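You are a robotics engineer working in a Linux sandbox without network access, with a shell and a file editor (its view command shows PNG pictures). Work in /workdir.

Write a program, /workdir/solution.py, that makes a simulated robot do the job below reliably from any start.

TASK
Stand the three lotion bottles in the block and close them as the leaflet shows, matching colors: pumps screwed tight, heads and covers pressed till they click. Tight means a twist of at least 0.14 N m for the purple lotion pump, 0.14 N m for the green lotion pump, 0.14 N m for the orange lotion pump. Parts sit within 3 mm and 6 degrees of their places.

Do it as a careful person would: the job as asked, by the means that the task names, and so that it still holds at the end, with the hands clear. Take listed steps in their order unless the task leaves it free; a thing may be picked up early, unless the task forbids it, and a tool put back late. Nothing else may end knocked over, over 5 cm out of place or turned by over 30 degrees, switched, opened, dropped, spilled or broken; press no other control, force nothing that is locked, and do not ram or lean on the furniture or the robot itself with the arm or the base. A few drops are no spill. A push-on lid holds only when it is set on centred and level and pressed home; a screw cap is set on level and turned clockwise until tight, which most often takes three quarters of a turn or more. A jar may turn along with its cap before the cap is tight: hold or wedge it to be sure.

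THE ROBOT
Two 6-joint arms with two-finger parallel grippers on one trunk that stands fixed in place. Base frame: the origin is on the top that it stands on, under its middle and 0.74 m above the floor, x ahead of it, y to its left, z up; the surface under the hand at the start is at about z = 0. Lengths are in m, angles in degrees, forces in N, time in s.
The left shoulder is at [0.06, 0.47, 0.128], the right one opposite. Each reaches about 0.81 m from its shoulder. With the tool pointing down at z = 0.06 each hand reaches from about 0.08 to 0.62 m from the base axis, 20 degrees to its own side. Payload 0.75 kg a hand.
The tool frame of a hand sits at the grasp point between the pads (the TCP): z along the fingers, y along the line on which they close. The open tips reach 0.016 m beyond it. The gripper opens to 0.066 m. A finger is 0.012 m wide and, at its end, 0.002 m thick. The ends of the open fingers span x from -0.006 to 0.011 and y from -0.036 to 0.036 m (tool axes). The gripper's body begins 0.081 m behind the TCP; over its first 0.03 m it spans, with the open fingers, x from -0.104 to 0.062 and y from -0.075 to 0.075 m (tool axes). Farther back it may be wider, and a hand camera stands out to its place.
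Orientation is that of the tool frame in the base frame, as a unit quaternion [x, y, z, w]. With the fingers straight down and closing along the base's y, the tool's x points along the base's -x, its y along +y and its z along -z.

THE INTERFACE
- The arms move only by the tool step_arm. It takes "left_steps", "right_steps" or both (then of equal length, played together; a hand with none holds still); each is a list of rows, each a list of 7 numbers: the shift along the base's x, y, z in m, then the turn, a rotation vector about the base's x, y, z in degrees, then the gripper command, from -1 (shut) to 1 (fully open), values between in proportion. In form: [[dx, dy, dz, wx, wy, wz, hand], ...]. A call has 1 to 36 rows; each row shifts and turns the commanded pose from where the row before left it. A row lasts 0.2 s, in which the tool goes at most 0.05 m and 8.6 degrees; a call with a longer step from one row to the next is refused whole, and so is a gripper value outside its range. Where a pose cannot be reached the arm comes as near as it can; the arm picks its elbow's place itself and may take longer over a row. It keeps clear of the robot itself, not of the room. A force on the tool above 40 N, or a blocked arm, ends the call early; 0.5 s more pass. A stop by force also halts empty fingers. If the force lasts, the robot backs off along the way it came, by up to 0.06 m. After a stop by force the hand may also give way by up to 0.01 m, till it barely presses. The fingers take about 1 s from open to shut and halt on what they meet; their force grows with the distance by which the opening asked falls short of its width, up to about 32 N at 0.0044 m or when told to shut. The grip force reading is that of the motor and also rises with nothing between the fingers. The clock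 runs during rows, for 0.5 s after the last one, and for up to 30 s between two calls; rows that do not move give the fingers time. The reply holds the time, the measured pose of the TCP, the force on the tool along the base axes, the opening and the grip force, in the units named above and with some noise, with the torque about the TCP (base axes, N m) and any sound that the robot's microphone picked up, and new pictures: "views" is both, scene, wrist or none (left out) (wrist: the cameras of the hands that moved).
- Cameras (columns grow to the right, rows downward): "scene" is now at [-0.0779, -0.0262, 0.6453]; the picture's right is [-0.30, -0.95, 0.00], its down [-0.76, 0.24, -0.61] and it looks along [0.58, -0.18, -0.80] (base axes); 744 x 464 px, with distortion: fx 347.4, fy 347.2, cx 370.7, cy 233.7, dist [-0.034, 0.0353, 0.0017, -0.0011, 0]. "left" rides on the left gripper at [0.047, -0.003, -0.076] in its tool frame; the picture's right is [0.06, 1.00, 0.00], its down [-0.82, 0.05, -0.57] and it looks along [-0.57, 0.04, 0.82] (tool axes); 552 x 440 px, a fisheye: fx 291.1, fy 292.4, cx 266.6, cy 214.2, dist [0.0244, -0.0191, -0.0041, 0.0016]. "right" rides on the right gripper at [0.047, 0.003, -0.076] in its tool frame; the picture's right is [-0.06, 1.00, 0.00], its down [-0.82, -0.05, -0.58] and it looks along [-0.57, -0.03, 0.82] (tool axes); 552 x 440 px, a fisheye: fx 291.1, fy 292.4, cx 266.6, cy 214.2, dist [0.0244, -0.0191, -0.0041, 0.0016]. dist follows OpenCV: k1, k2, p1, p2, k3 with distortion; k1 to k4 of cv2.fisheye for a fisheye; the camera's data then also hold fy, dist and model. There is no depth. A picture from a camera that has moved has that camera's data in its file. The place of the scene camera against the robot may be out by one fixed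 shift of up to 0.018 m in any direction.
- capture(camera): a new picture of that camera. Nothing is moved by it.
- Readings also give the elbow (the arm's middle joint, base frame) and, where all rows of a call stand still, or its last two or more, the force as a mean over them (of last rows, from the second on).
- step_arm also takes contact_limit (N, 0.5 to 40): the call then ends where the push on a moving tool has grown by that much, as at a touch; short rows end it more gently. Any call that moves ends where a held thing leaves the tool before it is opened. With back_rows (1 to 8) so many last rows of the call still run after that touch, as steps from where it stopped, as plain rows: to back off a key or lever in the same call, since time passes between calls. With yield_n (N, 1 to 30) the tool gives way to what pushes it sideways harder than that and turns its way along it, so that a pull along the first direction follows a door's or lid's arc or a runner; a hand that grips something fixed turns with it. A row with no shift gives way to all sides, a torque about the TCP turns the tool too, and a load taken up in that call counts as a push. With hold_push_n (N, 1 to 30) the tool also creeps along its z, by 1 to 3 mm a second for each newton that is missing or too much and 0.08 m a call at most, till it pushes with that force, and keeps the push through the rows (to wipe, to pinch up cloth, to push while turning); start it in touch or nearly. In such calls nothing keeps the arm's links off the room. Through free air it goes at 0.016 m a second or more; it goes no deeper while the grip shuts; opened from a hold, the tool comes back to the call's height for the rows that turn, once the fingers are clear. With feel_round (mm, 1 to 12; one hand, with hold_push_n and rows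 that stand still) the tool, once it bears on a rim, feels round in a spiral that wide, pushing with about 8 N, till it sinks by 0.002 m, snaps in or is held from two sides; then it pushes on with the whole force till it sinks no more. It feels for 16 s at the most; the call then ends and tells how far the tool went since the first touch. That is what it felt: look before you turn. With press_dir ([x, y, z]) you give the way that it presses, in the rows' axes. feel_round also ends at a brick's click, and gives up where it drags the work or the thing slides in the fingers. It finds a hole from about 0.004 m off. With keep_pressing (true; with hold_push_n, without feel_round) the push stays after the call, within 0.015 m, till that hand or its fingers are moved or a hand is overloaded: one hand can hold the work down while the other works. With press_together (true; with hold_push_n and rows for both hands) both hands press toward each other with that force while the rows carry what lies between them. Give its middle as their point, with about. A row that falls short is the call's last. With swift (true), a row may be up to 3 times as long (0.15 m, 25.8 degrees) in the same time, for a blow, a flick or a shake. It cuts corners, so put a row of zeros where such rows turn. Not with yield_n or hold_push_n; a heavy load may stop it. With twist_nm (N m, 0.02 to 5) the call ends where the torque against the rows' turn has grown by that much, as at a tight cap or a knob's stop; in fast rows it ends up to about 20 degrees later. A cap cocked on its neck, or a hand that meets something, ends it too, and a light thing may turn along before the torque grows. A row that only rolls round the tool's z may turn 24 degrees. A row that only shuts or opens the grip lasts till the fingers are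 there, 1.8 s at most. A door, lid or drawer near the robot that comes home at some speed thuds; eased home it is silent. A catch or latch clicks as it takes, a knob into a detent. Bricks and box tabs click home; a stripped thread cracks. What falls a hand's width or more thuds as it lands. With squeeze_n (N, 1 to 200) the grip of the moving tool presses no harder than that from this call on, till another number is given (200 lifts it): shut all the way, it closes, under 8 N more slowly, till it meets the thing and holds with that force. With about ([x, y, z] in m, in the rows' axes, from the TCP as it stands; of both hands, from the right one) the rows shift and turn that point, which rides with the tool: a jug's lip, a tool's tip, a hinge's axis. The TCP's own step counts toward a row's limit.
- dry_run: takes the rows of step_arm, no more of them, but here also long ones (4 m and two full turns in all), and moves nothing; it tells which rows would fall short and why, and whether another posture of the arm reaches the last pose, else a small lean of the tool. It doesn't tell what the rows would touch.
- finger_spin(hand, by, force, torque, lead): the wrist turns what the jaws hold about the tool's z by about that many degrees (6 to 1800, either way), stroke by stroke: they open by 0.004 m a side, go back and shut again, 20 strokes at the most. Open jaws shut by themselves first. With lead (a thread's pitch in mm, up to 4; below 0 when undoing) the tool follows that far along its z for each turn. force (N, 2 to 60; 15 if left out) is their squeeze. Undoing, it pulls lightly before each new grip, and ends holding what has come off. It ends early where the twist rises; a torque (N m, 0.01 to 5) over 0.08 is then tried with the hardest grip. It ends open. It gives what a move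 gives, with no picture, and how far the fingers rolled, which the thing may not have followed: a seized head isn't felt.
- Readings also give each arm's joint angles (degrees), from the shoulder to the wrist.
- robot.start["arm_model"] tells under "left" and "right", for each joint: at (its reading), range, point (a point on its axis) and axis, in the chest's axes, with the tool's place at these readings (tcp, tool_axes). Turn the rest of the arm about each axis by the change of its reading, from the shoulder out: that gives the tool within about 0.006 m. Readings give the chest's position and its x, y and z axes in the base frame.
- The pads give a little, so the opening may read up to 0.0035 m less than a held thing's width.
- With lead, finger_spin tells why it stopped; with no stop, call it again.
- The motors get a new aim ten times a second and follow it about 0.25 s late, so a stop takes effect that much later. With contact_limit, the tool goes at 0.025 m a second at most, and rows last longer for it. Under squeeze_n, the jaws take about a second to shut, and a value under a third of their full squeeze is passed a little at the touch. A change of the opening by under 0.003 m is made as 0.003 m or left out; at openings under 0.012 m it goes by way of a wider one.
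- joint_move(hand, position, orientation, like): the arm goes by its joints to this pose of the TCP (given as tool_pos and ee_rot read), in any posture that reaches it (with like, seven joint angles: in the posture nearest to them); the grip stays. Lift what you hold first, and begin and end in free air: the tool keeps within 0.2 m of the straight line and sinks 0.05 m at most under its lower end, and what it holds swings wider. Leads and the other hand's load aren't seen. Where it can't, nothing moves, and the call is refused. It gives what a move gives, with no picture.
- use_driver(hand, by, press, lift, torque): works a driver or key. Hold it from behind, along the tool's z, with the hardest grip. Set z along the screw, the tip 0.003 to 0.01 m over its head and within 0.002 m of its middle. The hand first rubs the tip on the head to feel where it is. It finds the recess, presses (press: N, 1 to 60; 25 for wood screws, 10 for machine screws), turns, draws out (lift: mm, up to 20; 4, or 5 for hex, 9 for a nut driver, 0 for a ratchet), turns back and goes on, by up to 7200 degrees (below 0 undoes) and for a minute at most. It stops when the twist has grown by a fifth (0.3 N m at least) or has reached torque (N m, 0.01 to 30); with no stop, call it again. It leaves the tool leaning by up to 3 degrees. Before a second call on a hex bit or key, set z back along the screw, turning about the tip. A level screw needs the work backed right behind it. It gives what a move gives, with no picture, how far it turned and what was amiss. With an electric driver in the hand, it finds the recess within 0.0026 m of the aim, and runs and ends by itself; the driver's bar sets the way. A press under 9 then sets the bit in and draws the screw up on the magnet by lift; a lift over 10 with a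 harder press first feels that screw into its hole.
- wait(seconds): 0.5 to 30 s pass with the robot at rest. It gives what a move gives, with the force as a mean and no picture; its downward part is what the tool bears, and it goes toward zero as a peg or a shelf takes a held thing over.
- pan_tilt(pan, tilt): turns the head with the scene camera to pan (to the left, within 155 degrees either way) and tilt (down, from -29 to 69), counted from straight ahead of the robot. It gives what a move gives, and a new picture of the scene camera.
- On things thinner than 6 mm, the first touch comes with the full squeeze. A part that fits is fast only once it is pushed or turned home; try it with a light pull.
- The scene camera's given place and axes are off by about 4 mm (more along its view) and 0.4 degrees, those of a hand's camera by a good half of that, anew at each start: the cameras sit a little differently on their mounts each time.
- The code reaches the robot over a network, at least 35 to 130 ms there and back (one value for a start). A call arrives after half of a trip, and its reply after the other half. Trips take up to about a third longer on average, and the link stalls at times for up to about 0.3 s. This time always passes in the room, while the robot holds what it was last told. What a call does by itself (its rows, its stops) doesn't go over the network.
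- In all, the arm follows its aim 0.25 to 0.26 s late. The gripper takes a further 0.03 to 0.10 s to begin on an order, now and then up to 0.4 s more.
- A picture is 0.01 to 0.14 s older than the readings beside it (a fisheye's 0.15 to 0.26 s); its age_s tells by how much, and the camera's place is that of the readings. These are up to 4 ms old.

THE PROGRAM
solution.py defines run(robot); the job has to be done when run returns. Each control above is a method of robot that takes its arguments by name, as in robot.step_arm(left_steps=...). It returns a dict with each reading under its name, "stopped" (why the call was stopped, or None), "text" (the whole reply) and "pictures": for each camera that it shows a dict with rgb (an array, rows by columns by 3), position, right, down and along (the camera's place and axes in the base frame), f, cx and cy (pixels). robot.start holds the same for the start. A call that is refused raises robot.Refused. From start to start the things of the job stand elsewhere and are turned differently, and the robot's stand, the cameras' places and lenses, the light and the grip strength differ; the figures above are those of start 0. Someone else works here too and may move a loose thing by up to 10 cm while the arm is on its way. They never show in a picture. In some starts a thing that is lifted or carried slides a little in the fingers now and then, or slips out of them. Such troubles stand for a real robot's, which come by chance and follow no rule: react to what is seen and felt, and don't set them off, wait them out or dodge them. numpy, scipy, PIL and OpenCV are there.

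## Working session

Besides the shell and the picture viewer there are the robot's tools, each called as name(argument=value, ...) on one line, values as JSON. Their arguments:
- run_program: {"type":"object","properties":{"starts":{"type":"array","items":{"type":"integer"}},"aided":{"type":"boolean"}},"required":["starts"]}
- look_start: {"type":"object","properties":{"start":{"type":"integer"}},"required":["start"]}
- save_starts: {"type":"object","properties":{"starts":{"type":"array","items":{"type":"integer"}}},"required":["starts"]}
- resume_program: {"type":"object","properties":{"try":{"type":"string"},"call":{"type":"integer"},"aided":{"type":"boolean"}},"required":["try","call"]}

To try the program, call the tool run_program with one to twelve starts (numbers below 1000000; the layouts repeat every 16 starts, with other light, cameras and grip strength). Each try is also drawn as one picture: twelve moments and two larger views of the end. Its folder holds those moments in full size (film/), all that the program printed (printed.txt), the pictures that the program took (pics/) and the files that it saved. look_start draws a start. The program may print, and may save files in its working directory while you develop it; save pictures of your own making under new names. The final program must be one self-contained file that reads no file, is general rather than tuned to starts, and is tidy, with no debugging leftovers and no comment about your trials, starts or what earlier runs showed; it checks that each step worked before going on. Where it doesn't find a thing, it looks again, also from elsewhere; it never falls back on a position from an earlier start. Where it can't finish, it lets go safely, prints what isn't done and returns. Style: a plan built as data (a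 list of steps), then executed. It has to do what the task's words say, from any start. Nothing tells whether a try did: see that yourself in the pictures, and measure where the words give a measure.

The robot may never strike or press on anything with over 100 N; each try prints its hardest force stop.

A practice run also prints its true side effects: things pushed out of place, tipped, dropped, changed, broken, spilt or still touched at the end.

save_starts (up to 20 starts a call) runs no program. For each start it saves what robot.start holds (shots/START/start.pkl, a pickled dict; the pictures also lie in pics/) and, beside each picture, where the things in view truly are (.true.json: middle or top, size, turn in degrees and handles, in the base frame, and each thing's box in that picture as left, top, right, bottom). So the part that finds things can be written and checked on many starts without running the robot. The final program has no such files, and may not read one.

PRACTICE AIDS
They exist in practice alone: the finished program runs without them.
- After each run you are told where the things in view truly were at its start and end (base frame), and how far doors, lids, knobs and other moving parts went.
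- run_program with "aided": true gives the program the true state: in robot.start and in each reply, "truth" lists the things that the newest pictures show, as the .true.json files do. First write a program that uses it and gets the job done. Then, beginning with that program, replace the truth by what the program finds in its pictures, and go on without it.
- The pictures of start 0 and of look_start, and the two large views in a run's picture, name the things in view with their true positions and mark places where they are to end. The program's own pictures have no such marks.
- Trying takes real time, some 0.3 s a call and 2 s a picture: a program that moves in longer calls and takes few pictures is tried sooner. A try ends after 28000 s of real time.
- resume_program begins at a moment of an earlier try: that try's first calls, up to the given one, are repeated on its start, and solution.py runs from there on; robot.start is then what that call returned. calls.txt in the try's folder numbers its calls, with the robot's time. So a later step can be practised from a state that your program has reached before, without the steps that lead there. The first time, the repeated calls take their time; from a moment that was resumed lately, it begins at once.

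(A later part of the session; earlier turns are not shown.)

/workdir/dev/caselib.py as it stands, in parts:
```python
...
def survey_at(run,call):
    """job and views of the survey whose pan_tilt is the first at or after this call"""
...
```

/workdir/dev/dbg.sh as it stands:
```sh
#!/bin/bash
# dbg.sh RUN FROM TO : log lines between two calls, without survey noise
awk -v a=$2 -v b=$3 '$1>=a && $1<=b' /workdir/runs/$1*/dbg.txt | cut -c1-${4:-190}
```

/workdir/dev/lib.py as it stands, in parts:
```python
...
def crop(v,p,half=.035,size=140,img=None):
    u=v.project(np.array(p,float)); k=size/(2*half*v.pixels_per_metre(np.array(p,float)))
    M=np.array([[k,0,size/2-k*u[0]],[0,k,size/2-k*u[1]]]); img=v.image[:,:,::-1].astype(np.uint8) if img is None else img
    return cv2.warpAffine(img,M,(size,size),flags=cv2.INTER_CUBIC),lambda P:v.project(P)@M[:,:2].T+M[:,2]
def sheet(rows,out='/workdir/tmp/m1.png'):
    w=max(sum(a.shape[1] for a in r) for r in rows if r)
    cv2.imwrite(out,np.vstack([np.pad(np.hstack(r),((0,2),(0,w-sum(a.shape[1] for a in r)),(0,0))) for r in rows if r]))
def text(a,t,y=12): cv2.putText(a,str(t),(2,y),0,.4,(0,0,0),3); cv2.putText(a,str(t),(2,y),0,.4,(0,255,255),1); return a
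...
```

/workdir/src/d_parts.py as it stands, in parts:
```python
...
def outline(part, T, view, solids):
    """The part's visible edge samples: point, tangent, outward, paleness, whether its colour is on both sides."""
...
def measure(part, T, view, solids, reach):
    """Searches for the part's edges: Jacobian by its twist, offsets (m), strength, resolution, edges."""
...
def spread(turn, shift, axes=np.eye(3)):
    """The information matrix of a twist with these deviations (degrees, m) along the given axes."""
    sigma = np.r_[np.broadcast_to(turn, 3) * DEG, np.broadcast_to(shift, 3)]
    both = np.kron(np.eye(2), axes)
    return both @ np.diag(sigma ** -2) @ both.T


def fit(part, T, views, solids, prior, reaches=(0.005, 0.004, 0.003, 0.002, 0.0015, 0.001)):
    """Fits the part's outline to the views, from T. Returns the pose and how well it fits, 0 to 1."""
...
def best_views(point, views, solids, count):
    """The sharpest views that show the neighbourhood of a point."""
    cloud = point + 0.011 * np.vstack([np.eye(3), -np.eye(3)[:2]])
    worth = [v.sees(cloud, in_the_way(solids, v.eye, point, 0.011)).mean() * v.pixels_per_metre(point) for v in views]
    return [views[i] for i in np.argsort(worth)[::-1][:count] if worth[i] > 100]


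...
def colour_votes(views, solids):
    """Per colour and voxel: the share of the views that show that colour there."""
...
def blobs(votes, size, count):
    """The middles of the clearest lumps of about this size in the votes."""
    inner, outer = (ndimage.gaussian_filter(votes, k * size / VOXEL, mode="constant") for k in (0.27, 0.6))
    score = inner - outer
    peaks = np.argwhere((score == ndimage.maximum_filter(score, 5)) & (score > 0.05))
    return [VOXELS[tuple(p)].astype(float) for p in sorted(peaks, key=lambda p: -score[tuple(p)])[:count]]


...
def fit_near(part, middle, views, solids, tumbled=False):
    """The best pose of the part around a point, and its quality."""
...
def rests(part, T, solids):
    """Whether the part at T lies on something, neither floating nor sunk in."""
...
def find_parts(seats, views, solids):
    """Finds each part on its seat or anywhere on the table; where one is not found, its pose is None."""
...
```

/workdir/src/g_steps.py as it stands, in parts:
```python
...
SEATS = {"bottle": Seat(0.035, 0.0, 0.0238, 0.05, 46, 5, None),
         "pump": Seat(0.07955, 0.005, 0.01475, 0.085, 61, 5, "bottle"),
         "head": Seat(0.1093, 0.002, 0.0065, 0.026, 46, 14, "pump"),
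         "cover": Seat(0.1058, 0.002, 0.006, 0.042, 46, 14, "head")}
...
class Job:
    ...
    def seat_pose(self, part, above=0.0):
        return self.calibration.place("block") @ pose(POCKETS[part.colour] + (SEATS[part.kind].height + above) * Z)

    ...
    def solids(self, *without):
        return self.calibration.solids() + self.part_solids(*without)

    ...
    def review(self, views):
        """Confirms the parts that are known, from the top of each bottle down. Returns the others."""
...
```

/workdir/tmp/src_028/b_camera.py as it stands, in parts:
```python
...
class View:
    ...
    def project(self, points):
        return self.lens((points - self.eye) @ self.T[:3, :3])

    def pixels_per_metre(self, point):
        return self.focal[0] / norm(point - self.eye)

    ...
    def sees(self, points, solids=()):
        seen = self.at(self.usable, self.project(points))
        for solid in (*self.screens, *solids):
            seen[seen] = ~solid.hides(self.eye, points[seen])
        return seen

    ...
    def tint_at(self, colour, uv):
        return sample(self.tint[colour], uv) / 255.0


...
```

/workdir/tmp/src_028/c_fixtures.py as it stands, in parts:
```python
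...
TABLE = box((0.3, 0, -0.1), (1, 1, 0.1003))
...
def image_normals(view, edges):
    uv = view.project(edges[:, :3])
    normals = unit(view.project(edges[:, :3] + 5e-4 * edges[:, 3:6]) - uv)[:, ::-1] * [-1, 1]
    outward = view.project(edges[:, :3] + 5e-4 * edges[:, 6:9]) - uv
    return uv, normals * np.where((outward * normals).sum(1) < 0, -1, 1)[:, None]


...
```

View /workdir/runs/032_start136/film.png

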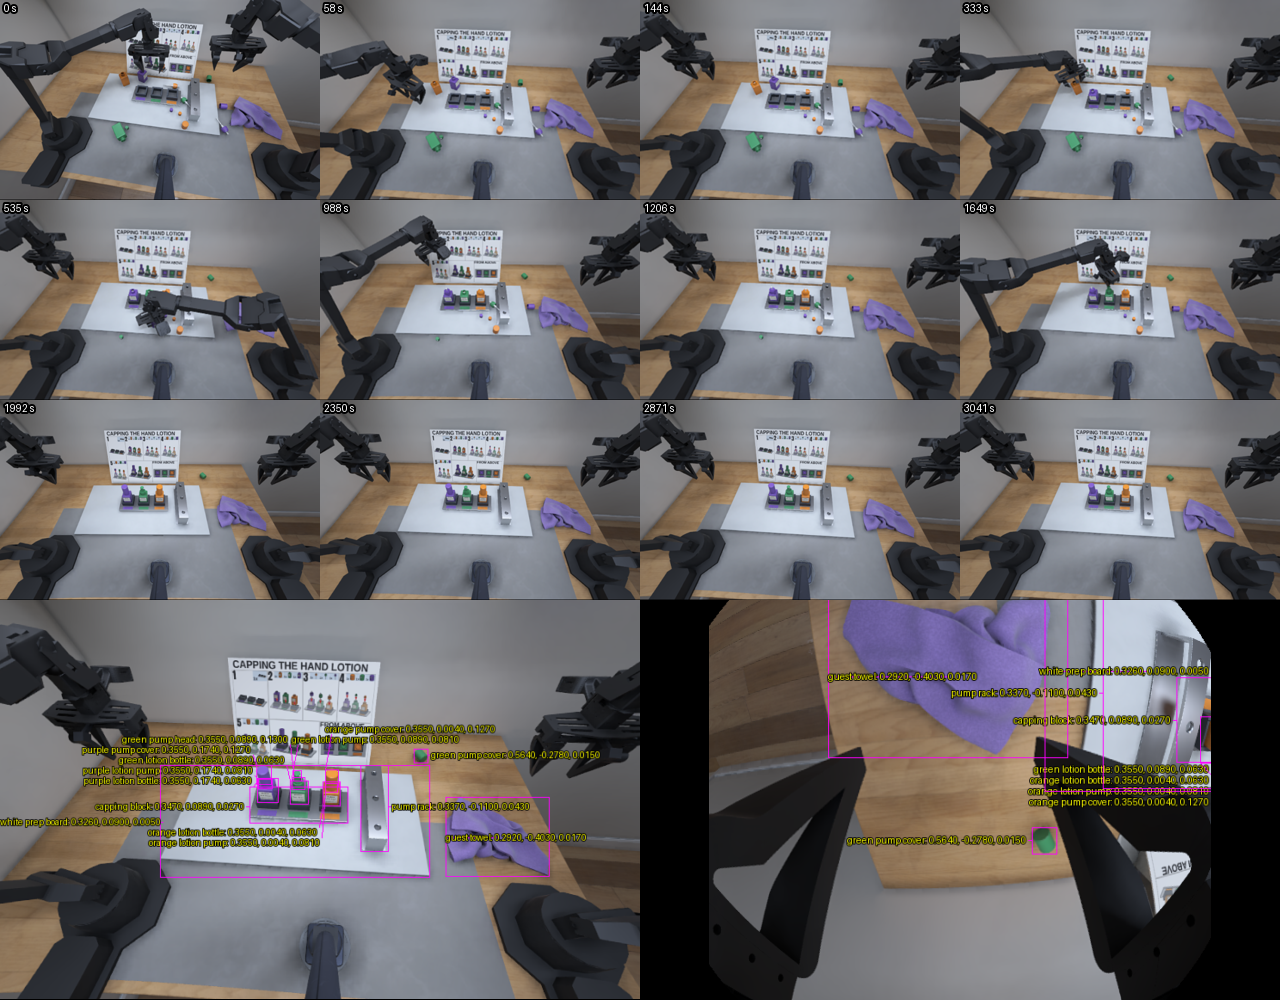

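```bash
cd /workdir && cat dev/t54.py; echo ------; cat dev/t58.py; echo ------; cat dev/t63.py; echo -----; cat dev/caselib.py | head -60; cat src/b_camera.py
```

```text
"""t54.py RUN CALL colour kind: replay a survey's search for one part"""
from caselib import *
run,call,colour,kind=sys.argv[1],int(sys.argv[2]),sys.argv[3],sys.argv[4]
j,views,truth=survey_at(run,call); t=truth[tname(colour,kind)]; print({k:v for k,v in t.items() if k!='box'}); p=j.parts[colour,kind]; print('was',None if p.T is None else p.middle*1e3)
lost=j.review(views); print('lost',[str(x) for x in lost]); t0=time.time()
votes=colour_votes(views,j.solids()); print('blobs',[(b*1e3).round() for b in blobs(votes[colour],{"bottle":.05,"cover":.03,"pump":.026,"head":.017}[kind],6)])
find_parts({x:j.seat_pose(x,SEATS[x.kind].loose) for x in lost},views,j.solids())
for x in lost: print(x,'q%.2f'%x.quality,None if x.T is None else ((x.middle*1e3).round(),x.T[:3,2]))
print('%.0fs'%(time.time()-t0))
c=np.array(t['centre']); ims=[]
for v in best_views(c,views,[],8):
    im,px=crop(v,c,.065,380)
    for x in j.parts.values():
        if x.T is not None and norm(x.middle-c)<.08:
            for e in outline(x,x.T,v,j.solids(x)): cv2.circle(im,tuple((px(e[:3])*4).round().astype(int)),4,(0,0,255) if e[9] else (255,255,0) if e[10] else (0,255,255),-1,cv2.LINE_AA,2)
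    ims.append(text(im,v.call))
sheet([ims[:4],ims[4:]],sys.argv[5] if len(sys.argv)>5 else '/workdir/tmp/m1.png')
------
"""t58.py RUN CALL colour kind: planner view of a part"""
from caselib import *
run,call,colour,kind=sys.argv[1],int(sys.argv[2]),sys.argv[3],sys.argv[4]
j,st,_=job_at(run,call); p=j.parts[colour,kind]; print(st[:3],p.middle*1e3,p.T[:3,2],{n:(j.calibration.place(n)[:2,3]*1e3).round(1) for n in FIXTURES})
pl=j.planner(p); print('own gap',ball_gaps(p.T[None],p.shape.balls,pl.obstacles)*1e3)
for site,(costs,grasps) in pl.pickups:
    k=costs.argmin(); g=grasps.get(k); print((site.way_out[1 if len(site.way_out)>1 else 0]*1e3).round(),np.isfinite(costs).sum(),g and (g.hand,g.width,g.opening,round(g.cost,2),g.tool[:3,2],g.tool[:3,1]))
try: r=pl.route(j.seat(p),True); print(r[1].hand,r[1].cost,r[2].seat)
except Trouble as e: print(e)
------
from caselib import *
run,call,colour,kind=sys.argv[1],int(sys.argv[2]),sys.argv[3],sys.argv[4]
j,st,_=job_at(run,call); p=j.parts[colour,kind]; pl=j.planner(p)
site,g,goal=pl.route(j.seat(p),False); print(site.way_out*1e3,g.hand,g.width,g.opening,g.cost,goal.T[:3,3],goal.T[:3,2]); print(g.tool[:3,:3].T)
for name,T,op in [('at',g.tool,g.opening),('mid',withdrawn(p.shape,g.tool,.4),g.opening),('back',withdrawn(p.shape,g.tool),g.opening)]+[('out',shifted(g.tool,s),g.width) for s in site.way_out]:
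    b=hand_balls(round(op,4)); P=carry(T,b[:,:3]); o=[]
    for s in pl.solids:
        d=s.distance(P)-b[:,3]; k=d.argmin()
        if d[k]<.006: o.append('%s@%s ball%s %.1f'%((s.half*1e3).round(),(s.T[:3,3]*1e3).round(),(b[k,:3]*1e3).round(),d[k]*1e3))
    print(name,*o,sep='\n   ')
# best possible clearance over fine grid
T=site.T; best=[]
for gi,grip in enumerate(p.shape.grips[:2]):
  for dz in ((-.004,0,.004) if gi==0 else (0,)):
    tools=np.array([T@grasp_pose((grip[0]+dz,grip[1]),t*DEG,l*DEG) for t in range(-180,180,4) for l in range(40,141,4)])
    tools=tools[(tools[:,2,2]<-.45)]
    gp=np.min([ball_gaps(S,hand_balls(round(grip[2]+.007,4)),pl.solids,.01) for S in (tools,withdrawn(p.shape,tools,.4),withdrawn(p.shape,tools))],0)
    k=gp.argmax(); print(gi,dz,'%.1f'%(gp[k]*1e3),tools[k][:3,2],tools[k][:3,1])
-----
from lib import *
from t19 import draw_part
import zlib
US=lambda l:[Solid(*s) for s in l]
def rundir(run): return glob.glob(f'/workdir/runs/{run}*')[0]
def load_cases(run):
    d=rundir(run); cases,raw,states=pickle.load(open(d+'/cases.pkl','rb'))
    files={c:sorted(glob.glob(d+f'/pics/*_{c}.png'),key=lambda f:int(os.path.basename(f).split('_')[0])) for c in('left','right','scene')}
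    def view(key,T):
        d=raw[key]; v=View(d['camera'],{**d['picture'],'rgb':cv2.imread(files[key[0]][key[1]])[:,:,::-1].copy()},d['q']); v.T=T
        v.usable=np.unpackbits(np.frombuffer(zlib.decompress(d['usable']),np.uint8))[:v.usable.size].reshape(v.usable.shape).astype(bool); v.screens=US(d['screens']); v.find_colours(d['white']); return v
    return cases,view,states
def job_at(run,call):
    """a Job as it stood at the last step that began by this call"""
    d=rundir(run); cases,raw,states=pickle.load(open(d+'/cases.pkl','rb')); log=pickle.load(open(d+'/log.pkl','rb'))
    st=[s for s in states if s[0]<=call][-1]
    class R:
        class Refused(Exception): pass
        start=log[call][2]
    j=Job(R); j.calibration.x,j.calibration.P,j.calibration.found=st[3].copy(),st[4].astype(float),list(FIXTURES)
    for c,k,T,done in st[5]: j.parts[c,k].T,j.parts[c,k].done=T,done
    return j,st,cases
def survey_at(run,call):
    """job and views of the survey whose pan_tilt is the first at or after this call"""
    R=Replay(os.path.basename(rundir(run))); i0=next(i for i,l in enumerate(R.log) if i>=call and l[0]=='pan_tilt'); _,_,states=pickle.load(open(rundir(run)+'/cases.pkl','rb'))
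    j,st,_=job_at(run,max(i0,states[0][0])); later=[s for s in states if s[0]>i0]
    if later: j.calibration.x,j.calibration.P=later[0][3].copy(),later[0][4].astype(float)
    cal=j.calibration; views=[]; end=later[0][0] if later else len(R.log)
    for i in range(i0,min(end+1,len(R.log))):
        n,kw,r=R.log[i]
        if 'refused' in r or (n=='pan_tilt' and i>i0): 
            if n=='pan_tilt': break
            continue
        R.note(r)
        for c,p in R.load(r)['pictures'].items():
            j.link.state=r; q=None if c=='scene' else j.arms[c].q; v=View(c,p,q); v.T=cal.camera(v)
            if q is not None: v.mask_fingers(j.arms[c].pose,j.arms[c].width); o=j.other(j.arms[c]); v.screens=arm_solids(o.hand,o.pose)
            cal.update(v,keep=False); cal.balance(v); views.append(v); v.call=i
    return j,views,R.truth


# ---------------------------------------------------------------- solids

@dataclass
class Solid:
    """A box, or a cylinder along its z, given by its pose and half sizes."""
    T: np.ndarray
    half: np.ndarray
    round: bool = False
    colour: str = None

    def placed(self, T, colour=None):
        return Solid(T @ self.T, self.half, self.round, colour)

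    def distance(self, points):
        p = np.abs((points - self.T[:3, 3]) @ self.T[:3, :3])
        if self.round:
            d = [norm(p[..., :2]) - self.half[0], p[..., 2] - self.half[2]]
        else:
            d = [p[..., i] - self.half[i] for i in range(3)]
        return np.sqrt(sum(np.maximum(x, 0) ** 2 for x in d)) + np.minimum(functools.reduce(np.maximum, d), 0)

    def hides(self, eye, points):
        """Which sight lines from the eye to the points pass through the solid."""
        a = (eye - self.T[:3, 3]) @ self.T[:3, :3]
        d = (points - eye) @ self.T[:3, :3] + 1e-12
        half = self.half - 0.0004
        near, far = (-half * np.sign(d) - a) / d, (half * np.sign(d) - a) / d
        if self.round:
            square = (d[:, :2] ** 2).sum(1)
            middle = -d[:, :2] @ a[:2] / square
            reach = middle ** 2 - (a[:2] @ a[:2] - half[0] ** 2) / square
            reach = np.sign(reach) * np.sqrt(np.abs(reach))
            near[:, :2], far[:, :2] = (middle - reach)[:, None], (middle + reach)[:, None]
        near, far = near.max(1), far.min(1)
        return (near < far) & (far > 0) & (near < 1)


def box(middle, half):
    return Solid(pose(middle), np.array(half, float))


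def cylinder(radius, low, high):
    return Solid(pose((0, 0, (low + high) / 2)), np.array([radius, radius, (high - low) / 2]), True)


def in_the_way(solids, eye, middle, radius):
    """The solids that may hide something within the radius of a point."""
    line = np.linspace(middle, eye, int(norm(eye - middle) / 0.01) + 2)
    return [s for s in solids if s.distance(line).min() < radius + 0.005]


# ---------------------------------------------------------------- pictures

COLOURS = ("purple", "green", "orange")
HUES = {"purple": (264, 16, (0.10, 0.22, 0.30, 0.38)), "green": (138, 20, (0.10, 0.18, 0.24, 0.33)),
        "orange": (27, 8, (0.12, 0.25, 0.48, 0.60))}
FINGER_SECTIONS = ((0.016, -0.002, 0.008, 0.0, 0.003), (0.0, -0.006, 0.011, 0.001, 0.010),
                   (-0.025, -0.016, 0.018, 0.003, 0.021), (-0.040, -0.022, 0.022, 0.004, 0.026),
                   (-0.048, -0.026, 0.029, 0.005, 0.028), (-0.058, -0.027, 0.026, 0.005, 0.029),
                   (-0.075, -0.026, 0.022, 0.005, 0.040))


def sample(image, uv):
    """Bilinear lookup at an array of pixel positions."""
    flat = uv.reshape(-1, 2).astype(np.float32)
    padded = np.vstack([flat, np.zeros((256 - len(flat) % 256, 2), np.float32)]).reshape(-1, 256, 2)
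    values = cv2.remap(image, padded, None, cv2.INTER_LINEAR, borderMode=cv2.BORDER_REPLICATE)
    return values.reshape((-1,) + image.shape[2:])[:len(flat)].reshape(uv.shape[:-1] + image.shape[2:])


def ramp(value, low, high):
    return np.clip((value - low) / (high - low), 0, 1)


class View:
    """A picture with its lens and the camera's pose T."""

    def __init__(self, camera, picture, q=None):
        self.camera, self.q = camera, q
        self.fisheye, self.dist = picture["model"] == "fisheye", picture["dist"]
        self.focal = np.array([picture["f"], picture["fy"]])
        self.centre = np.array([picture["cx"], picture["cy"]])
        u, _, vt = np.linalg.svd(np.array([picture["right"], picture["down"], picture["along"]], float).T)
        self.T = self.read = pose(picture["position"], u @ vt)
        self.image = cv2.GaussianBlur(picture["rgb"].astype(np.float32), (0, 0), 0.7)
        self.usable = np.zeros(self.image.shape[:2], bool)
        self.usable[4:-4, 4:-4] = True
        if self.fisheye:
            rows, columns = np.indices(self.usable.shape)
            self.usable &= np.hypot(columns - self.centre[0], rows - self.centre[1]) < 1.04 * self.focal[0]
        self.framed, self.screens = self.usable.copy(), []

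    @property
    def eye(self):
        return self.T[:3, 3]

    def lens(self, p):
        """Pixels of points given in the camera's axes."""
        d = self.dist
        if self.fisheye:
            r = np.hypot(p[..., 0], p[..., 1]) + 1e-12
            angle = np.arctan2(r, p[..., 2])
            a2 = np.minimum(angle * angle, 2.0)
            xy = p[..., :2] * (angle * (1 + a2 * (d[0] + a2 * (d[1] + a2 * (d[2] + a2 * d[3])))) / r)[..., None]
        else:
            xy = np.clip(p[..., :2] / np.maximum(p[..., 2:], 1e-6), -3, 3)
            r2 = (xy * xy).sum(-1, keepdims=True)
            skew = np.array([d[3], d[2]])
            xy = xy * (1 + r2 * (d[0] + r2 * (d[1] + r2 * d[4])) + 2 * (xy @ skew)[..., None]) + r2 * skew
        return xy * self.focal + self.centre

    def project(self, points):
        return self.lens((points - self.eye) @ self.T[:3, :3])

    def pixels_per_metre(self, point):
        return self.focal[0] / norm(point - self.eye)

    def at(self, image, uv):
        rows, columns = image.shape[:2]
        return image[np.clip(uv[..., 1] + 0.5, 0, rows - 1).astype(int),
                     np.clip(uv[..., 0] + 0.5, 0, columns - 1).astype(int)]

    def sees(self, points, solids=()):
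        seen = self.at(self.usable, self.project(points))
        for solid in (*self.screens, *solids):
            seen[seen] = ~solid.hides(self.eye, points[seen])
        return seen

    def gradient(self, points, normals):
        """How far each point's image moves along its image normal per metre of shift."""
        moved = self.project(points[:, None] + 1e-5 * np.eye(3)) - self.project(points)[:, None]
        return (moved * normals[:, None]).sum(2) / 1e-5

    def mask_fingers(self, tool, width):
        mask = np.zeros(self.usable.shape, np.uint8)
        for side in (-1, 1):
            rings = np.array([[[x, side * (width / 2 + y), z] for x in np.linspace(x0, x1, 5) for y in (y0, y1)]
                              for z, x0, x1, y0, y1 in FINGER_SECTIONS])
            uv = self.project(carry(tool, rings)).astype(np.int32)
            for pair in zip(uv, uv[1:]):
                cv2.fillConvexPoly(mask, cv2.convexHull(np.vstack(pair)), 1)
        gap = cv2.distanceTransform(1 - mask, cv2.DIST_L2, 3)
        black = (self.image.max(2) < 60) & (np.ptp(self.image, 2) < 14) & (gap < 22)
        dark = cv2.dilate(black.astype(np.uint8), np.ones((5, 5)))
        self.usable = self.framed & (gap > 5) & (dark == 0)

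    def find_colours(self, white):
        """Per pixel and colour: how surely it belongs to a thing of that colour, 0 to 255."""
        self.white = white.astype(np.float32)
        hue, saturation, value = cv2.split(cv2.cvtColor(self.image / self.white, cv2.COLOR_RGB2HSV))
        saturation = saturation * value / (value + 3)
        self.tint = {}
        for colour, (middle, span, levels) in HUES.items():
            fit = ramp(np.abs(hue - middle), span + 12, span) * np.interp(saturation, levels, (0, 0.3, 0.3, 1))
            self.tint[colour] = (255 * fit).astype(np.uint8)

    def tint_at(self, colour, uv):
        return sample(self.tint[colour], uv) / 255.0


def edge_offsets(view, uv, normals, reach, weigh):
    """The strongest edge on each search line: its offset in pixels and its strength."""
    steps = np.arange(-reach - 1, reach + 1.01, 0.5)
    line = uv[:, None] + steps[:, None] * normals[:, None]
    along = 1.2 * normals[:, None, ::-1] * [1, -1]
    profile = (sample(view.image, line - along) + sample(view.image, line) + sample(view.image, line + along)) / 3
    change, steps, line = profile[:, 2:] - profile[:, :-2], steps[1:-1], line[:, 1:-1]
    size = norm(change) / np.sqrt(3)
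    score = np.zeros_like(size)
    score[:, 1:-1] = (size[:, 1:-1] >= size[:, :-2]) & (size[:, 1:-1] > size[:, 2:])
    score *= weigh(line, change, size) * np.exp(-0.5 * (steps / (0.8 * reach)) ** 2)
    rows, best = np.arange(len(uv)), np.clip(score.argmax(1), 1, len(steps) - 2)
    a, b, c = (size[rows, best + k] for k in (-1, 0, 1))
    offsets = steps[best] + 0.5 * np.clip(0.5 * (a - c) / (a - 2 * b + c - 1e-9), -0.5, 0.5)
    return offsets, score[rows, best] * np.exp(0.5 * (steps[best] / (0.8 * reach)) ** 2)
```

```bash
cd /workdir && sh dev/dbg.sh 032_start136 0 66 150 | grep -v "move\|settle" | head -80
```

```text
2    travel left [300.0 420.0 250.0] [0.9 0.5 -1.1][-0.0 0.0 0.0]
3    travel right [300.0 -420.0 250.0] [0.4 1.7 -0.2][0.2 0.5 -0.0]
6    travel left [400.0 160.0 190.0] [-1.2 0.4 0.6][0.1 -0.1 0.0]
7    look 1 bl 351/382 bo 35/39 ra 30/42 stray [0.0 -0.0 0.0][0.0 -0.0 -0.0]
8    travel left [250.0 40.0 190.0] [1.7 0.2 0.6][-0.3 0.3 -0.1]
9    look 1 bl 274/275 bo 59/70 ra 53/57 stray [0.0 -0.0 0.1][-0.0 -0.0 0.0]
10    travel left [300.0 140.0 200.0] [-2.9 -0.3 -3.6][0.2 0.1 -0.3]
11    look 1 bl 257/268 bo 61/66 stray [0.0 0.0 -0.1][0.0 -0.0 -0.0]
12    travel left [120.0 160.0 200.0] [0.9 -3.1 -0.7][0.3 0.1 0.5]
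13    look 1 bl 149/177 bo 43/44 stray [-0.0 -0.1 -0.1][-0.0 0.0 -0.0]
14    travel left [150.0 120.0 210.0] [-0.2 2.1 0.1][0.4 0.2 0.3]
15    look 1 bl 180/211 bo 65/77 ra 65/80 stray [-0.1 -0.1 0.1][-0.0 0.0 0.0]
16    travel left [250.0 260.0 200.0] [0.3 -0.5 1.0][0.2 0.6 -0.4]
17    look 1 bl 213/231 bo 35/40 ra 11/11 stray [0.1 -0.1 -0.1][0.0 -0.0 0.0]
18    travel left [220.0 280.0 220.0] [1.0 0.9 -1.5][0.5 0.3 -0.4]
19    look 1 bl 145/163 bo 85/94 stray [0.1 0.1 0.0][0.0 -0.0 0.0]
20    travel left [360.0 360.0 190.0] [-1.2 -1.3 0.2][-0.1 0.3 0.5]
21    look 1 bl 233/325 bo 92/109 ra 94/104 stray [-0.1 0.1 -0.0][0.0 0.0 -0.0]
22    travel left [470.0 270.0 190.0] [0.8 3.4 3.2][-0.3 0.1 0.5]
23    look 1 bl 281/298 bo 66/70 ra 46/55 stray [0.0 0.1 0.2][-0.0 0.0 -0.0]
24    travel left [420.0 120.0 190.0] [0.8 -1.4 0.6][-0.4 -0.4 -0.2]
25    look 1 bl 225/227 bo 99/104 ra 20/24 stray [-0.0 -0.1 -0.0][-0.0 -0.0 0.0]
27    travel left [300.0 420.0 250.0] [-0.7 -0.4 0.2][0.5 0.4 -0.3]
28    travel right [400.0 -160.0 190.0] [-1.5 -2.3 1.2][-0.1 0.1 0.2]
29    look 1 bl 156/215 bo 29/29 ra 48/55 stray [-0.0 -0.0 0.0][0.0 0.0 -0.0]
30    travel right [250.0 -40.0 190.0] [-0.8 0.3 -2.5][-0.2 0.1 -0.1]
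31    look 1 bl 223/250 bo 48/53 ra 65/84 stray [-0.0 0.0 -0.0][-0.0 0.0 0.0]
32    travel right [300.0 -140.0 200.0] [-1.4 1.8 -4.6][-0.1 0.5 0.1]
33    look 1 bl 36/38 bo 39/44 ra 63/76 stray [0.0 0.0 -0.0][0.0 -0.0 0.0]
34    travel right [120.0 -160.0 200.0] [2.2 -1.2 -4.0][-0.4 0.4 -0.2]
35    look 1 bl 2/6 bo 20/20 ra 43/67 stray [0.1 0.1 0.0][0.0 -0.0 0.0]
36    travel right [150.0 -120.0 210.0] [-0.9 -0.0 0.3][-0.1 0.3 -0.0]
37    look 1 bl 116/173 bo 97/109 ra 62/86 stray [0.0 -0.1 -0.0][-0.0 0.0 -0.0]
38    travel right [250.0 -260.0 200.0] [0.6 1.8 -1.6][-0.3 0.3 0.1]
39    look 1 bl 58/67 bo 25/25 ra 43/54 stray [-0.0 -0.0 0.0][-0.0 -0.0 0.0]
40    travel right [220.0 -280.0 220.0] [-0.3 -1.4 -0.9][-0.6 0.6 0.4]
41    look 1 bl 2/2 bo 76/77 ra 44/55 stray [-0.1 -0.2 0.0][-0.0 0.0 -0.0]
42    travel right [360.0 -360.0 190.0] [-1.4 -1.2 0.1][0.2 0.5 -0.3]
43    look 1 bl 130/230 bo 100/125 ra 66/103 stray [0.1 -0.1 -0.0][-0.0 0.0 -0.0]
44    travel right [470.0 -270.0 190.0] [1.2 1.0 2.1][0.2 0.0 -0.1]
45    look 1 bl 104/159 bo 74/76 ra 59/89 stray [-0.0 0.1 0.1][0.0 0.0 -0.0]
46    travel right [420.0 -120.0 190.0] [1.0 -1.9 -0.3][0.2 -0.3 -0.1]
47    look 1 bl 44/51 bo 71/74 ra 75/89 stray [-0.1 0.1 0.1][0.0 0.0 -0.0]
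49    travel right [300.0 -420.0 250.0] [-1.9 2.1 -0.2][-0.3 0.3 0.8]
50    travel right [478.7 -208.2 70.6] [1.4 -2.4 2.6][0.2 -0.4 -0.2]
51    look 1 bo 25/25 ra 7/10 stray [0.2 -0.0 0.0][-0.0 -0.0 0.0]
52    travel right [551.7 -257.8 57.2] [-1.5 2.3 0.2][-0.2 -0.1 0.0]
53    look 1 bl 51/108 bo 78/82 ra 44/63 stray [0.2 -0.0 0.0][0.0 0.0 -0.0]
55    travel right [534.5 -165.4 70.6] [1.1 -1.2 -0.3][-0.2 -0.5 -0.3]
56    look 0 bo 20/20 ra 9/12 stray [0.0 0.0 0.0][0.0 0.0 -0.0]
58    travel right [331.6 -336.9 42.0] [-0.8 2.5 -2.2][0.1 -0.2 0.5]
59    look 1 bl 144/264 bo 60/65 ra 72/88 stray [-0.0 -0.0 -0.3][-0.0 0.0 0.0]
59 found purple cover q0.65 m1.3 [331.6 -270.7 16.0] tilt 88
59 found purple head q0.71 m1.0 [268.8 0.2 18.9] tilt 1
59 found purple pump q0.61 m1.0 [201.8 -260.5 16.4] tilt 91
59 found purple bottle q0.66 m1.4 [460.6 190.7 45.5] tilt 0
59 found green head q0.70 m1.0 [146.3 204.5 9.3] tilt 2
60    travel right [300.0 -420.0 250.0] [1.1 -0.7 -3.7][-0.3 0.9 -0.2]
61    travel left [103.9 255.0 86.6] [1.6 1.5 1.3][-0.2 -0.2 0.2]
62    look 1 bl 37/61 bo 47/47 stray [-0.1 -0.0 0.2][-0.0 -0.0 0.0]
63    travel left [54.1 247.5 47.4] [-1.1 -1.6 1.5][-0.1 -0.3 -0.2]
64    look 1 bl 199/227 bo 4/9 ra 6/6 stray [-0.1 -0.0 -0.2][0.0 0.1 -0.0]
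64 found green bottle q0.67 m0.8 [118.1 230.4 21.4] tilt 90
64 found orange cover q0.61 m1.0 [190.6 -71.6 27.6] tilt 0
64 found orange head q0.68 m1.0 [253.6 -44.9 18.7] tilt 1
64 found orange pump q0.70 m1.0 [425.5 -3.6 26.1] tilt 91
64 found orange bottle q0.66 m0.7 [419.9 290.0 45.8] tilt 0
64 ##### surveyed
64 t257 ===== place purple bottle
64 route purple bottle left lean 0 w42 o60 c0.00  -> seat
65    travel left [462.8 189.8 117.8] [-2.9 0.7 -1.1][0.3 0.1 0.3]
66    look 1 bl 85/106 bo 20/20 stray [0.0 0.1 -0.0][0.0 -0.0 -0.0]
66 refit purple bottle q0.60 [0.4 -0.1 -0.2][0.0 0.1 0.3]
```

```bash
cd /workdir && cat > dev/t80.py <<'EOF'
"""t80.py RUN CALL colour kind x y z: replay a survey's search for one part (unaided run)"""
from caselib import *
run,call,colour,kind=sys.argv[1],int(sys.argv[2]),sys.argv[3],sys.argv[4]; c=np.array(sys.argv[5:8],float)
j,views,truth=survey_at(run,call); p=j.parts[colour,kind]; print('was',None if p.T is None else p.middle*1e3)
lost=j.review(views); print('lost',[str(x) for x in lost]); t0=time.time()
votes=colour_votes(views,j.solids()); print('blobs',[(b*1e3).round() for b in blobs(votes[colour],{"bottle":.05,"cover":.03,"pump":.026,"head":.017}[kind],8)])
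find_parts({x:j.seat_pose(x,SEATS[x.kind].loose) for x in lost},views,j.solids())
for x in lost: print(x,'q%.2f'%x.quality,None if x.T is None else ((x.middle*1e3).round(),x.T[:3,2]))
print('%.0fs'%(time.time()-t0)); ims=[]
print('seen by',[(v.call,v.camera,round(v.pixels_per_metre(c)),round(float(v.tint_at(colour,v.project(c[None]))[0]),1)) for v in views if v.sees(c[None],j.solids(p))[0]])
T,q=fit_near(p,c,views,[TABLE,*j.solids(p)]); print('fit at truth',T[:3,3]*1e3,T[:3,2],q)
for v in best_views(c,views,[],8):
    im,px=crop(v,c,.065,300)
    for e in outline(p,T,v,j.solids(p)): cv2.circle(im,tuple((px(e[:3])*4).round().astype(int)),4,(0,0,255) if e[9] else (255,255,0) if e[10] else (0,255,255),-1,cv2.LINE_AA,2)
    ims.append(text(im,v.call))
ims+=[ims[0]*0]*(8-len(ims))
sheet([ims[:4],ims[4:]],sys.argv[8] if len(sys.argv)>8 else '/workdir/tmp/m1.png')
EOF
cd dev; export OMP_NUM_THREADS=1; (python3 t80.py 032_start136 734 green cover .564 -.278 .015 ../tmp/m1.png > ../tmp/o1 2>&1 & python3 t80.py 032_start136 283 green pump .318 -.072 .025 ../tmp/m2.png > ../tmp/o2 2>&1; wait); cat ../tmp/o1 ../tmp/o2; sh dbg.sh 032_start136 283 332 150 | grep -v "move\|settle\|look\|travel"
```

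```text
was None
Traceback (most recent call last):
  File "/workdir/dev/t80.py", line 5, in <module>
    lost=j.review(views); print('lost',[str(x) for x in lost]); t0=time.time()
  File "/workdir/src/g_steps.py", line 256, in review
    if not (capped and part.done) and not self.confirm(part, views):
                                          ~~~~~~~~~~~~^^^^^^^^^^^^^
  File "/workdir/src/g_steps.py", line 267, in confirm
    self.note("confirm", part, T, quality)
    ^^^^^^^^^
AttributeError: 'Job' object has no attribute 'note'
was None
Traceback (most recent call last):
  File "/workdir/dev/t80.py", line 5, in <module>
    lost=j.review(views); print('lost',[str(x) for x in lost]); t0=time.time()
  File "/workdir/src/g_steps.py", line 256, in review
    if not (capped and part.done) and not self.confirm(part, views):
                                          ~~~~~~~~~~~~^^^^^^^^^^^^^
  File "/workdir/src/g_steps.py", line 267, in confirm
    self.note("confirm", part, T, quality)
    ^^^^^^^^^
AttributeError: 'Job' object has no attribute 'note'
283 refit orange pump q0.68 [-0.2 -0.1 0.1][0.1 -0.0 -0.0]
293 t844 stroke orange pump 240 [-0.5 0.3 -4.2][-1.2 -0.6 0.5] F [-4.5, 4.4, 5.8] T [0.06, -0.01, 0.06] heard None | None
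296 strokeplan left lean 0 count 33
299 refit orange pump q0.65 [0.3 0.3 0.2][0.0 -0.1 -0.1]
304 t876 stroke orange pump 240 [-1.6 0.5 -5.2][-1.9 -0.8 0.5] F [2.4, -5.4, 12.9] T [0.41, 0.19, 0.07] heard None | None
307 strokeplan left lean 0 count 33
310 refit orange pump q0.64 [-0.2 0.9 0.2][0.0 -0.0 -0.1]
316 t904 stroke orange pump 60 [1.4 -0.4 -1.9][-1.0 -0.9 2.8] F [0.0, -0.8, 0.6] T [-0.03, -0.09, -0.07] heard None | stopped in row 9 (left hand): th
319 strokeplan left lean 0 count 33
321 refit orange pump q0.63 [0.4 0.3 0.2][-0.0 -0.0 0.0]
328 t925 stroke orange pump 8 [-1.4 -1.2 0.0][-0.4 -0.1 -1.6] F [-0.2, -1.0, 0.8] T [-0.13, -0.08, -0.28] heard None | stopped in row 3 (left hand): t
331    trouble in execute : the green pump was not found
```

```bash
cd /workdir/dev && echo 'Job.note=lambda *a,**k:None' >> caselib.py; export OMP_NUM_THREADS=1; (python3 t80.py 032_start136 734 green cover .564 -.278 .015 ../tmp/m1.png > ../tmp/o1 2>&1 & python3 t80.py 032_start136 331 green pump .318 -.072 .025 ../tmp/m2.png > ../tmp/o2 2>&1; wait); cat ../tmp/o1 ../tmp/o2; sh dbg.sh 032_start136 331 386 150 | grep -v "move\|settle\|look" | tail -22
```

```text
was None
lost ['green cover']
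blobs [array([ 570., -280.,   18.]), array([540., -30.,  68.]), array([315.,  85.,  28.]), array([550., 120.,  78.]), array([345.,  85., 118.]), array([385.,  90.,  63.]), array([575., 235., 118.])]
green cover q0.33 (array([ 568., -279.,   16.]), array([0.86, 0.52, 0.05]))
17s
seen by [(735, 'scene', 336, 1.0), (752, 'left', 364, 1.0), (760, 'right', 863, 1.0), (762, 'right', 606, 1.0), (772, 'right', 640, 1.0), (776, 'right', 1064, 1.0), (782, 'right', 1859, 1.0), (784, 'right', 1840, 1.0), (787, 'right', 1843, 0.8)]
fit at truth [ 568.38 -279.16   15.82] [0.85 0.52 0.05] 0.33198810504622944
was None
lost ['green cover', 'green pump']
blobs [array([335., -60.,  28.]), array([ 570., -280.,   18.]), array([545., -30.,  63.]), array([315.,  85.,  28.]), array([550., 120.,  78.]), array([345., 100.,  98.]), array([370.,  75.,  98.]), array([575., 235., 118.])]
green cover q0.36 (array([340., -59.,  26.]), array([0.73, 0.69, 0.03]))
green pump q0.00 None
35s
seen by [(334, 'scene', 431, 0.0), (337, 'left', 779, 0.5), (339, 'left', 1044, 0.0), (345, 'left', 750, 0.0), (351, 'left', 508, 0.5), (358, 'right', 1121, 0.0), (360, 'right', 1060, 0.0), (362, 'right', 1140, 0.0), (364, 'right', 937, 0.2), (373, 'right', 677, 0.0), (377, 'right', 1067, 0.0)]
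fit at truth [318.08 -75.12  25.71] [0.73 0.68 0.01] 0.15136860059980176
361    travel right [299.1 -143.3 200.0] [-1.4 1.6 -0.6][-0.1 0.4 0.1]
363    travel right [132.0 -163.6 200.0] [1.3 -0.1 -1.9][-0.4 0.1 0.0]
366    travel right [127.2 -154.3 210.0] [-0.1 -0.5 -2.1][-0.5 0.4 -0.3]
368    travel right [258.7 -287.9 200.0] [-0.5 0.8 0.2][-0.5 0.8 0.1]
370    travel right [236.6 -305.3 220.0] [-0.3 -0.6 0.2][-0.6 0.6 0.2]
372    travel right [347.7 -374.2 190.0] [-0.7 -1.3 -0.2][0.2 0.7 -0.3]
374    travel right [460.4 -265.6 190.0] [-0.7 -0.9 3.5][0.2 -0.3 0.1]
376    travel right [397.4 -102.5 190.0] [2.7 -0.0 0.0][0.0 -0.1 -0.1]
379    travel right [300.0 -420.0 250.0] [-0.5 2.6 -1.9][-0.6 0.5 0.7]
379 confirm purple cover q0.66 [0.1 0.1 0.1][-0.0 0.1 -0.2]
379 confirm purple head q0.72 [0.2 -0.1 0.2][0.3 0.7 0.6]
379 confirm purple pump q0.71 [-0.3 0.1 0.3][0.0 -0.0 -0.4]
379 confirm green head q0.70 [-0.1 0.1 -0.2][-0.3 0.2 -0.2]
379 confirm green bottle q0.58 [0.4 -0.7 -0.1][0.0 -0.3 0.7]
379 confirm orange cover q0.63 [0.1 -0.2 0.0][0.1 -0.3 0.3]
379 confirm orange head q0.72 [0.2 0.1 0.4][-0.3 0.2 -0.5]
379 confirm orange pump q0.72 [0.0 0.3 0.3][0.9 -0.5 -0.1]
380    travel right [511.3 -279.2 57.9] [0.9 0.9 4.9][0.5 -0.4 -0.4]
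382    travel right [583.3 -334.5 57.9] [-1.1 0.6 0.1][-0.2 -0.2 0.2]
385    travel right [580.0 -236.4 71.3] [-0.1 -0.6 4.3][0.3 0.1 0.1]
386 ##### surveyed
386    trouble in execute : the green pump was not found
```

View /workdir/tmp/m1.png

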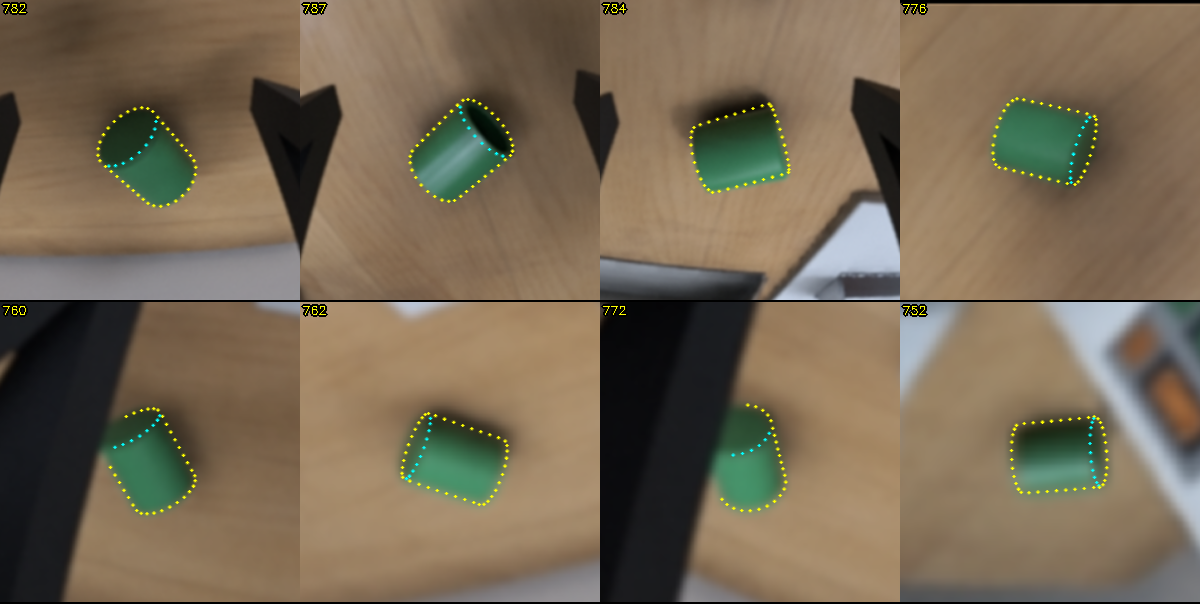

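```bash
cd /workdir/dev && cat > t81.py <<'EOF'
"""edge diagnostics"""
from caselib import *
run,call,colour,kind=sys.argv[1],int(sys.argv[2]),sys.argv[3],sys.argv[4]; c=np.array(sys.argv[5:8],float)
j,views,truth=survey_at(run,call); p=j.parts[colour,kind]; solids=[TABLE,*j.solids(p)]
T,q=fit_near(p,c,views,solids); print('fit',T[:3,3]*1e3,T[:3,2],q, 'rests',rests(p,T,solids))
pickle.dump(T,open('../tmp/T.pkl','wb'))
ims=[]
for v in best_views(c,views,solids,6):
    J,off,st,size,edges=measure(p,T,v,solids,.001)
    o=edges[:,10]==0
    uv,n=image_normals(v,edges); prof=[v.tint_at(colour,uv[o]+k*n[o]).mean() for k in (-4,-3,-2,-1,0,1,2,3)]
    print(v.call,len(off),'strength %.2f'%st[o].mean(),'within %.2f'%st[~o].mean(),'offset mm',np.percentile(off[o&(st>.1)]*1e3,[10,50,90]).round(2),'tint',np.round(prof,2),'q1 %.2f'%fit(p,T,[v],solids,spread(10,.01),(.002,.001))[1],v.white)
    im,px=crop(v,c,.045,400)
    for e,s,f in zip(edges,st,off):
        cv2.circle(im,tuple((px(e[:3]+f*e[6:9])*4).round().astype(int)),8,(0,int(255*s),int(255*(1-s))),-1,cv2.LINE_AA,2)
    ims.append(text(im,v.call))
sheet([ims[:3],ims[3:]],'/workdir/tmp/m1.png')
EOF
OMP_NUM_THREADS=1 python3 t81.py 032_start136 734 green cover .564 -.278 .015
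```

```text
fit [ 568.38 -279.16   15.82] [0.85 0.52 0.05] 0.33198810504622944 rests True
782 49 strength 0.30 within 0.21 offset mm [-0.18  0.01  0.18] tint [0.44 0.4  0.3  0.09 0.   0.   0.   0.  ] q1 0.28 [0.93 0.99 1.08]
787 49 strength 0.37 within 0.06 offset mm [-0.56 -0.11  0.32] tint [0.7  0.5  0.35 0.2  0.02 0.   0.   0.  ] q1 0.37 [0.94 0.99 1.07]
784 40 strength 0.31 within nan offset mm [-0.37  0.04  0.72] tint [0.54 0.44 0.37 0.28 0.17 0.1  0.06 0.02] q1 0.42 [0.94 0.99 1.07]
776 50 strength 0.49 within 0.16 offset mm [-1.08 -0.18  0.19] tint [0.73 0.66 0.45 0.14 0.   0.   0.   0.  ] q1 0.42 [0.93 0.99 1.08]
760 40 strength 0.51 within 0.19 offset mm [-0.74 -0.22 -0.06] tint [0.78 0.7  0.48 0.13 0.   0.   0.   0.  ] q1 0.44 [0.93 0.99 1.08]
762 50 strength 0.40 within 0.16 offset mm [-0.88 -0.3  -0.03] tint [0.73 0.56 0.37 0.13 0.   0.   0.   0.  ] q1 0.35 [0.93 0.99 1.08]/workdir/dev/t81.py:12: RuntimeWarning: Mean of empty slice.
  print(v.call,len(off),'strength %.2f'%st[o].mean(),'within %.2f'%st[~o].mean(),'offset mm',np.percentile(off[o&(st>.1)]*1e3,[10,50,90]).round(2),'tint',np.round(prof,2),'q1 %.2f'%fit(p,T,[v],solids,spread(10,.01),(.002,.001))[1],v.white)
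numpy/_core/_methods.py:144: RuntimeWarning: invalid value encountered in scalar divide
  ret = ret.dtype.type(ret / rcount)
```

```bash
cd /workdir && cat dev/cases.py; ls -d runs/*/cases.pkl | wc -l; du -sh runs; df -h . | tail -1; cat src/c_fixtures.py | sed -n '1,400p' | grep -n "tint\|def balance" 
```

```text
"""replays a run with its own solution.py and stores every call of fit made by the job"""
import sys,os,pickle,glob,io,cv2,numpy as np
run=sys.argv[1]
code=open(f'/workdir/runs/{run}/solution.py').read().split('# ---- dev only')[0]
from lib import Replay,End
exec(compile(code,'sol','exec'),globals())
R=Replay(sys.argv[1]); cases=[]; views={}
_init=View.__init__
def init(s,c,p,q=None): _init(s,c,p,q); s.picture={k:v for k,v in p.items() if k!='rgb'}
View.__init__=init
S=lambda l:[(s.T,s.half,s.round) for s in l]
def V(v):
    views[v.picture['file']]=dict(camera=v.camera,picture=v.picture,q=v.q,usable=np.packbits(v.usable),white=v.white,screens=S(v.screens)); return (v.picture['file'],v.T)
_fit=fit; last={}
def fit(part,T,vs,solids,prior,*a):
    r=_fit(part,T,vs,solids,prior,*a); f=sys._getframe(1).f_code.co_name
    if f in('refit','check_hold','confirm'):
        cases.append(dict(call=R.i,what=f,colour=part.colour,kind=part.kind,T=T,views=[V(v) for v in vs],solids=S(solids),prior=prior,result=r,held=job.hold and (job.hold.part.colour,job.hold.part.kind),parts=[(p.colour,p.kind,p.T) for p in job.parts.values()],tool=vs and vs[0].q is not None and job.calibration.tool(vs[0].camera,vs[0].q),truth=dict(R.truth)))
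    return r
job=Job(R)
try: job.work()
except End as e: print(e)
pickle.dump((cases,views),open(f'/workdir/tmp/cases_{sys.argv[1]}.pkl','wb')); print(len(cases),len(views))
54
5.8G	runs
/dev/vda        252G  7.5G   74G  10% /
119:    patches = {c: view.tint_at(c, view.project(level(POCKET_FLOOR))) for c in COLOURS if name == "block"}
285:    def balance(self, view):
```

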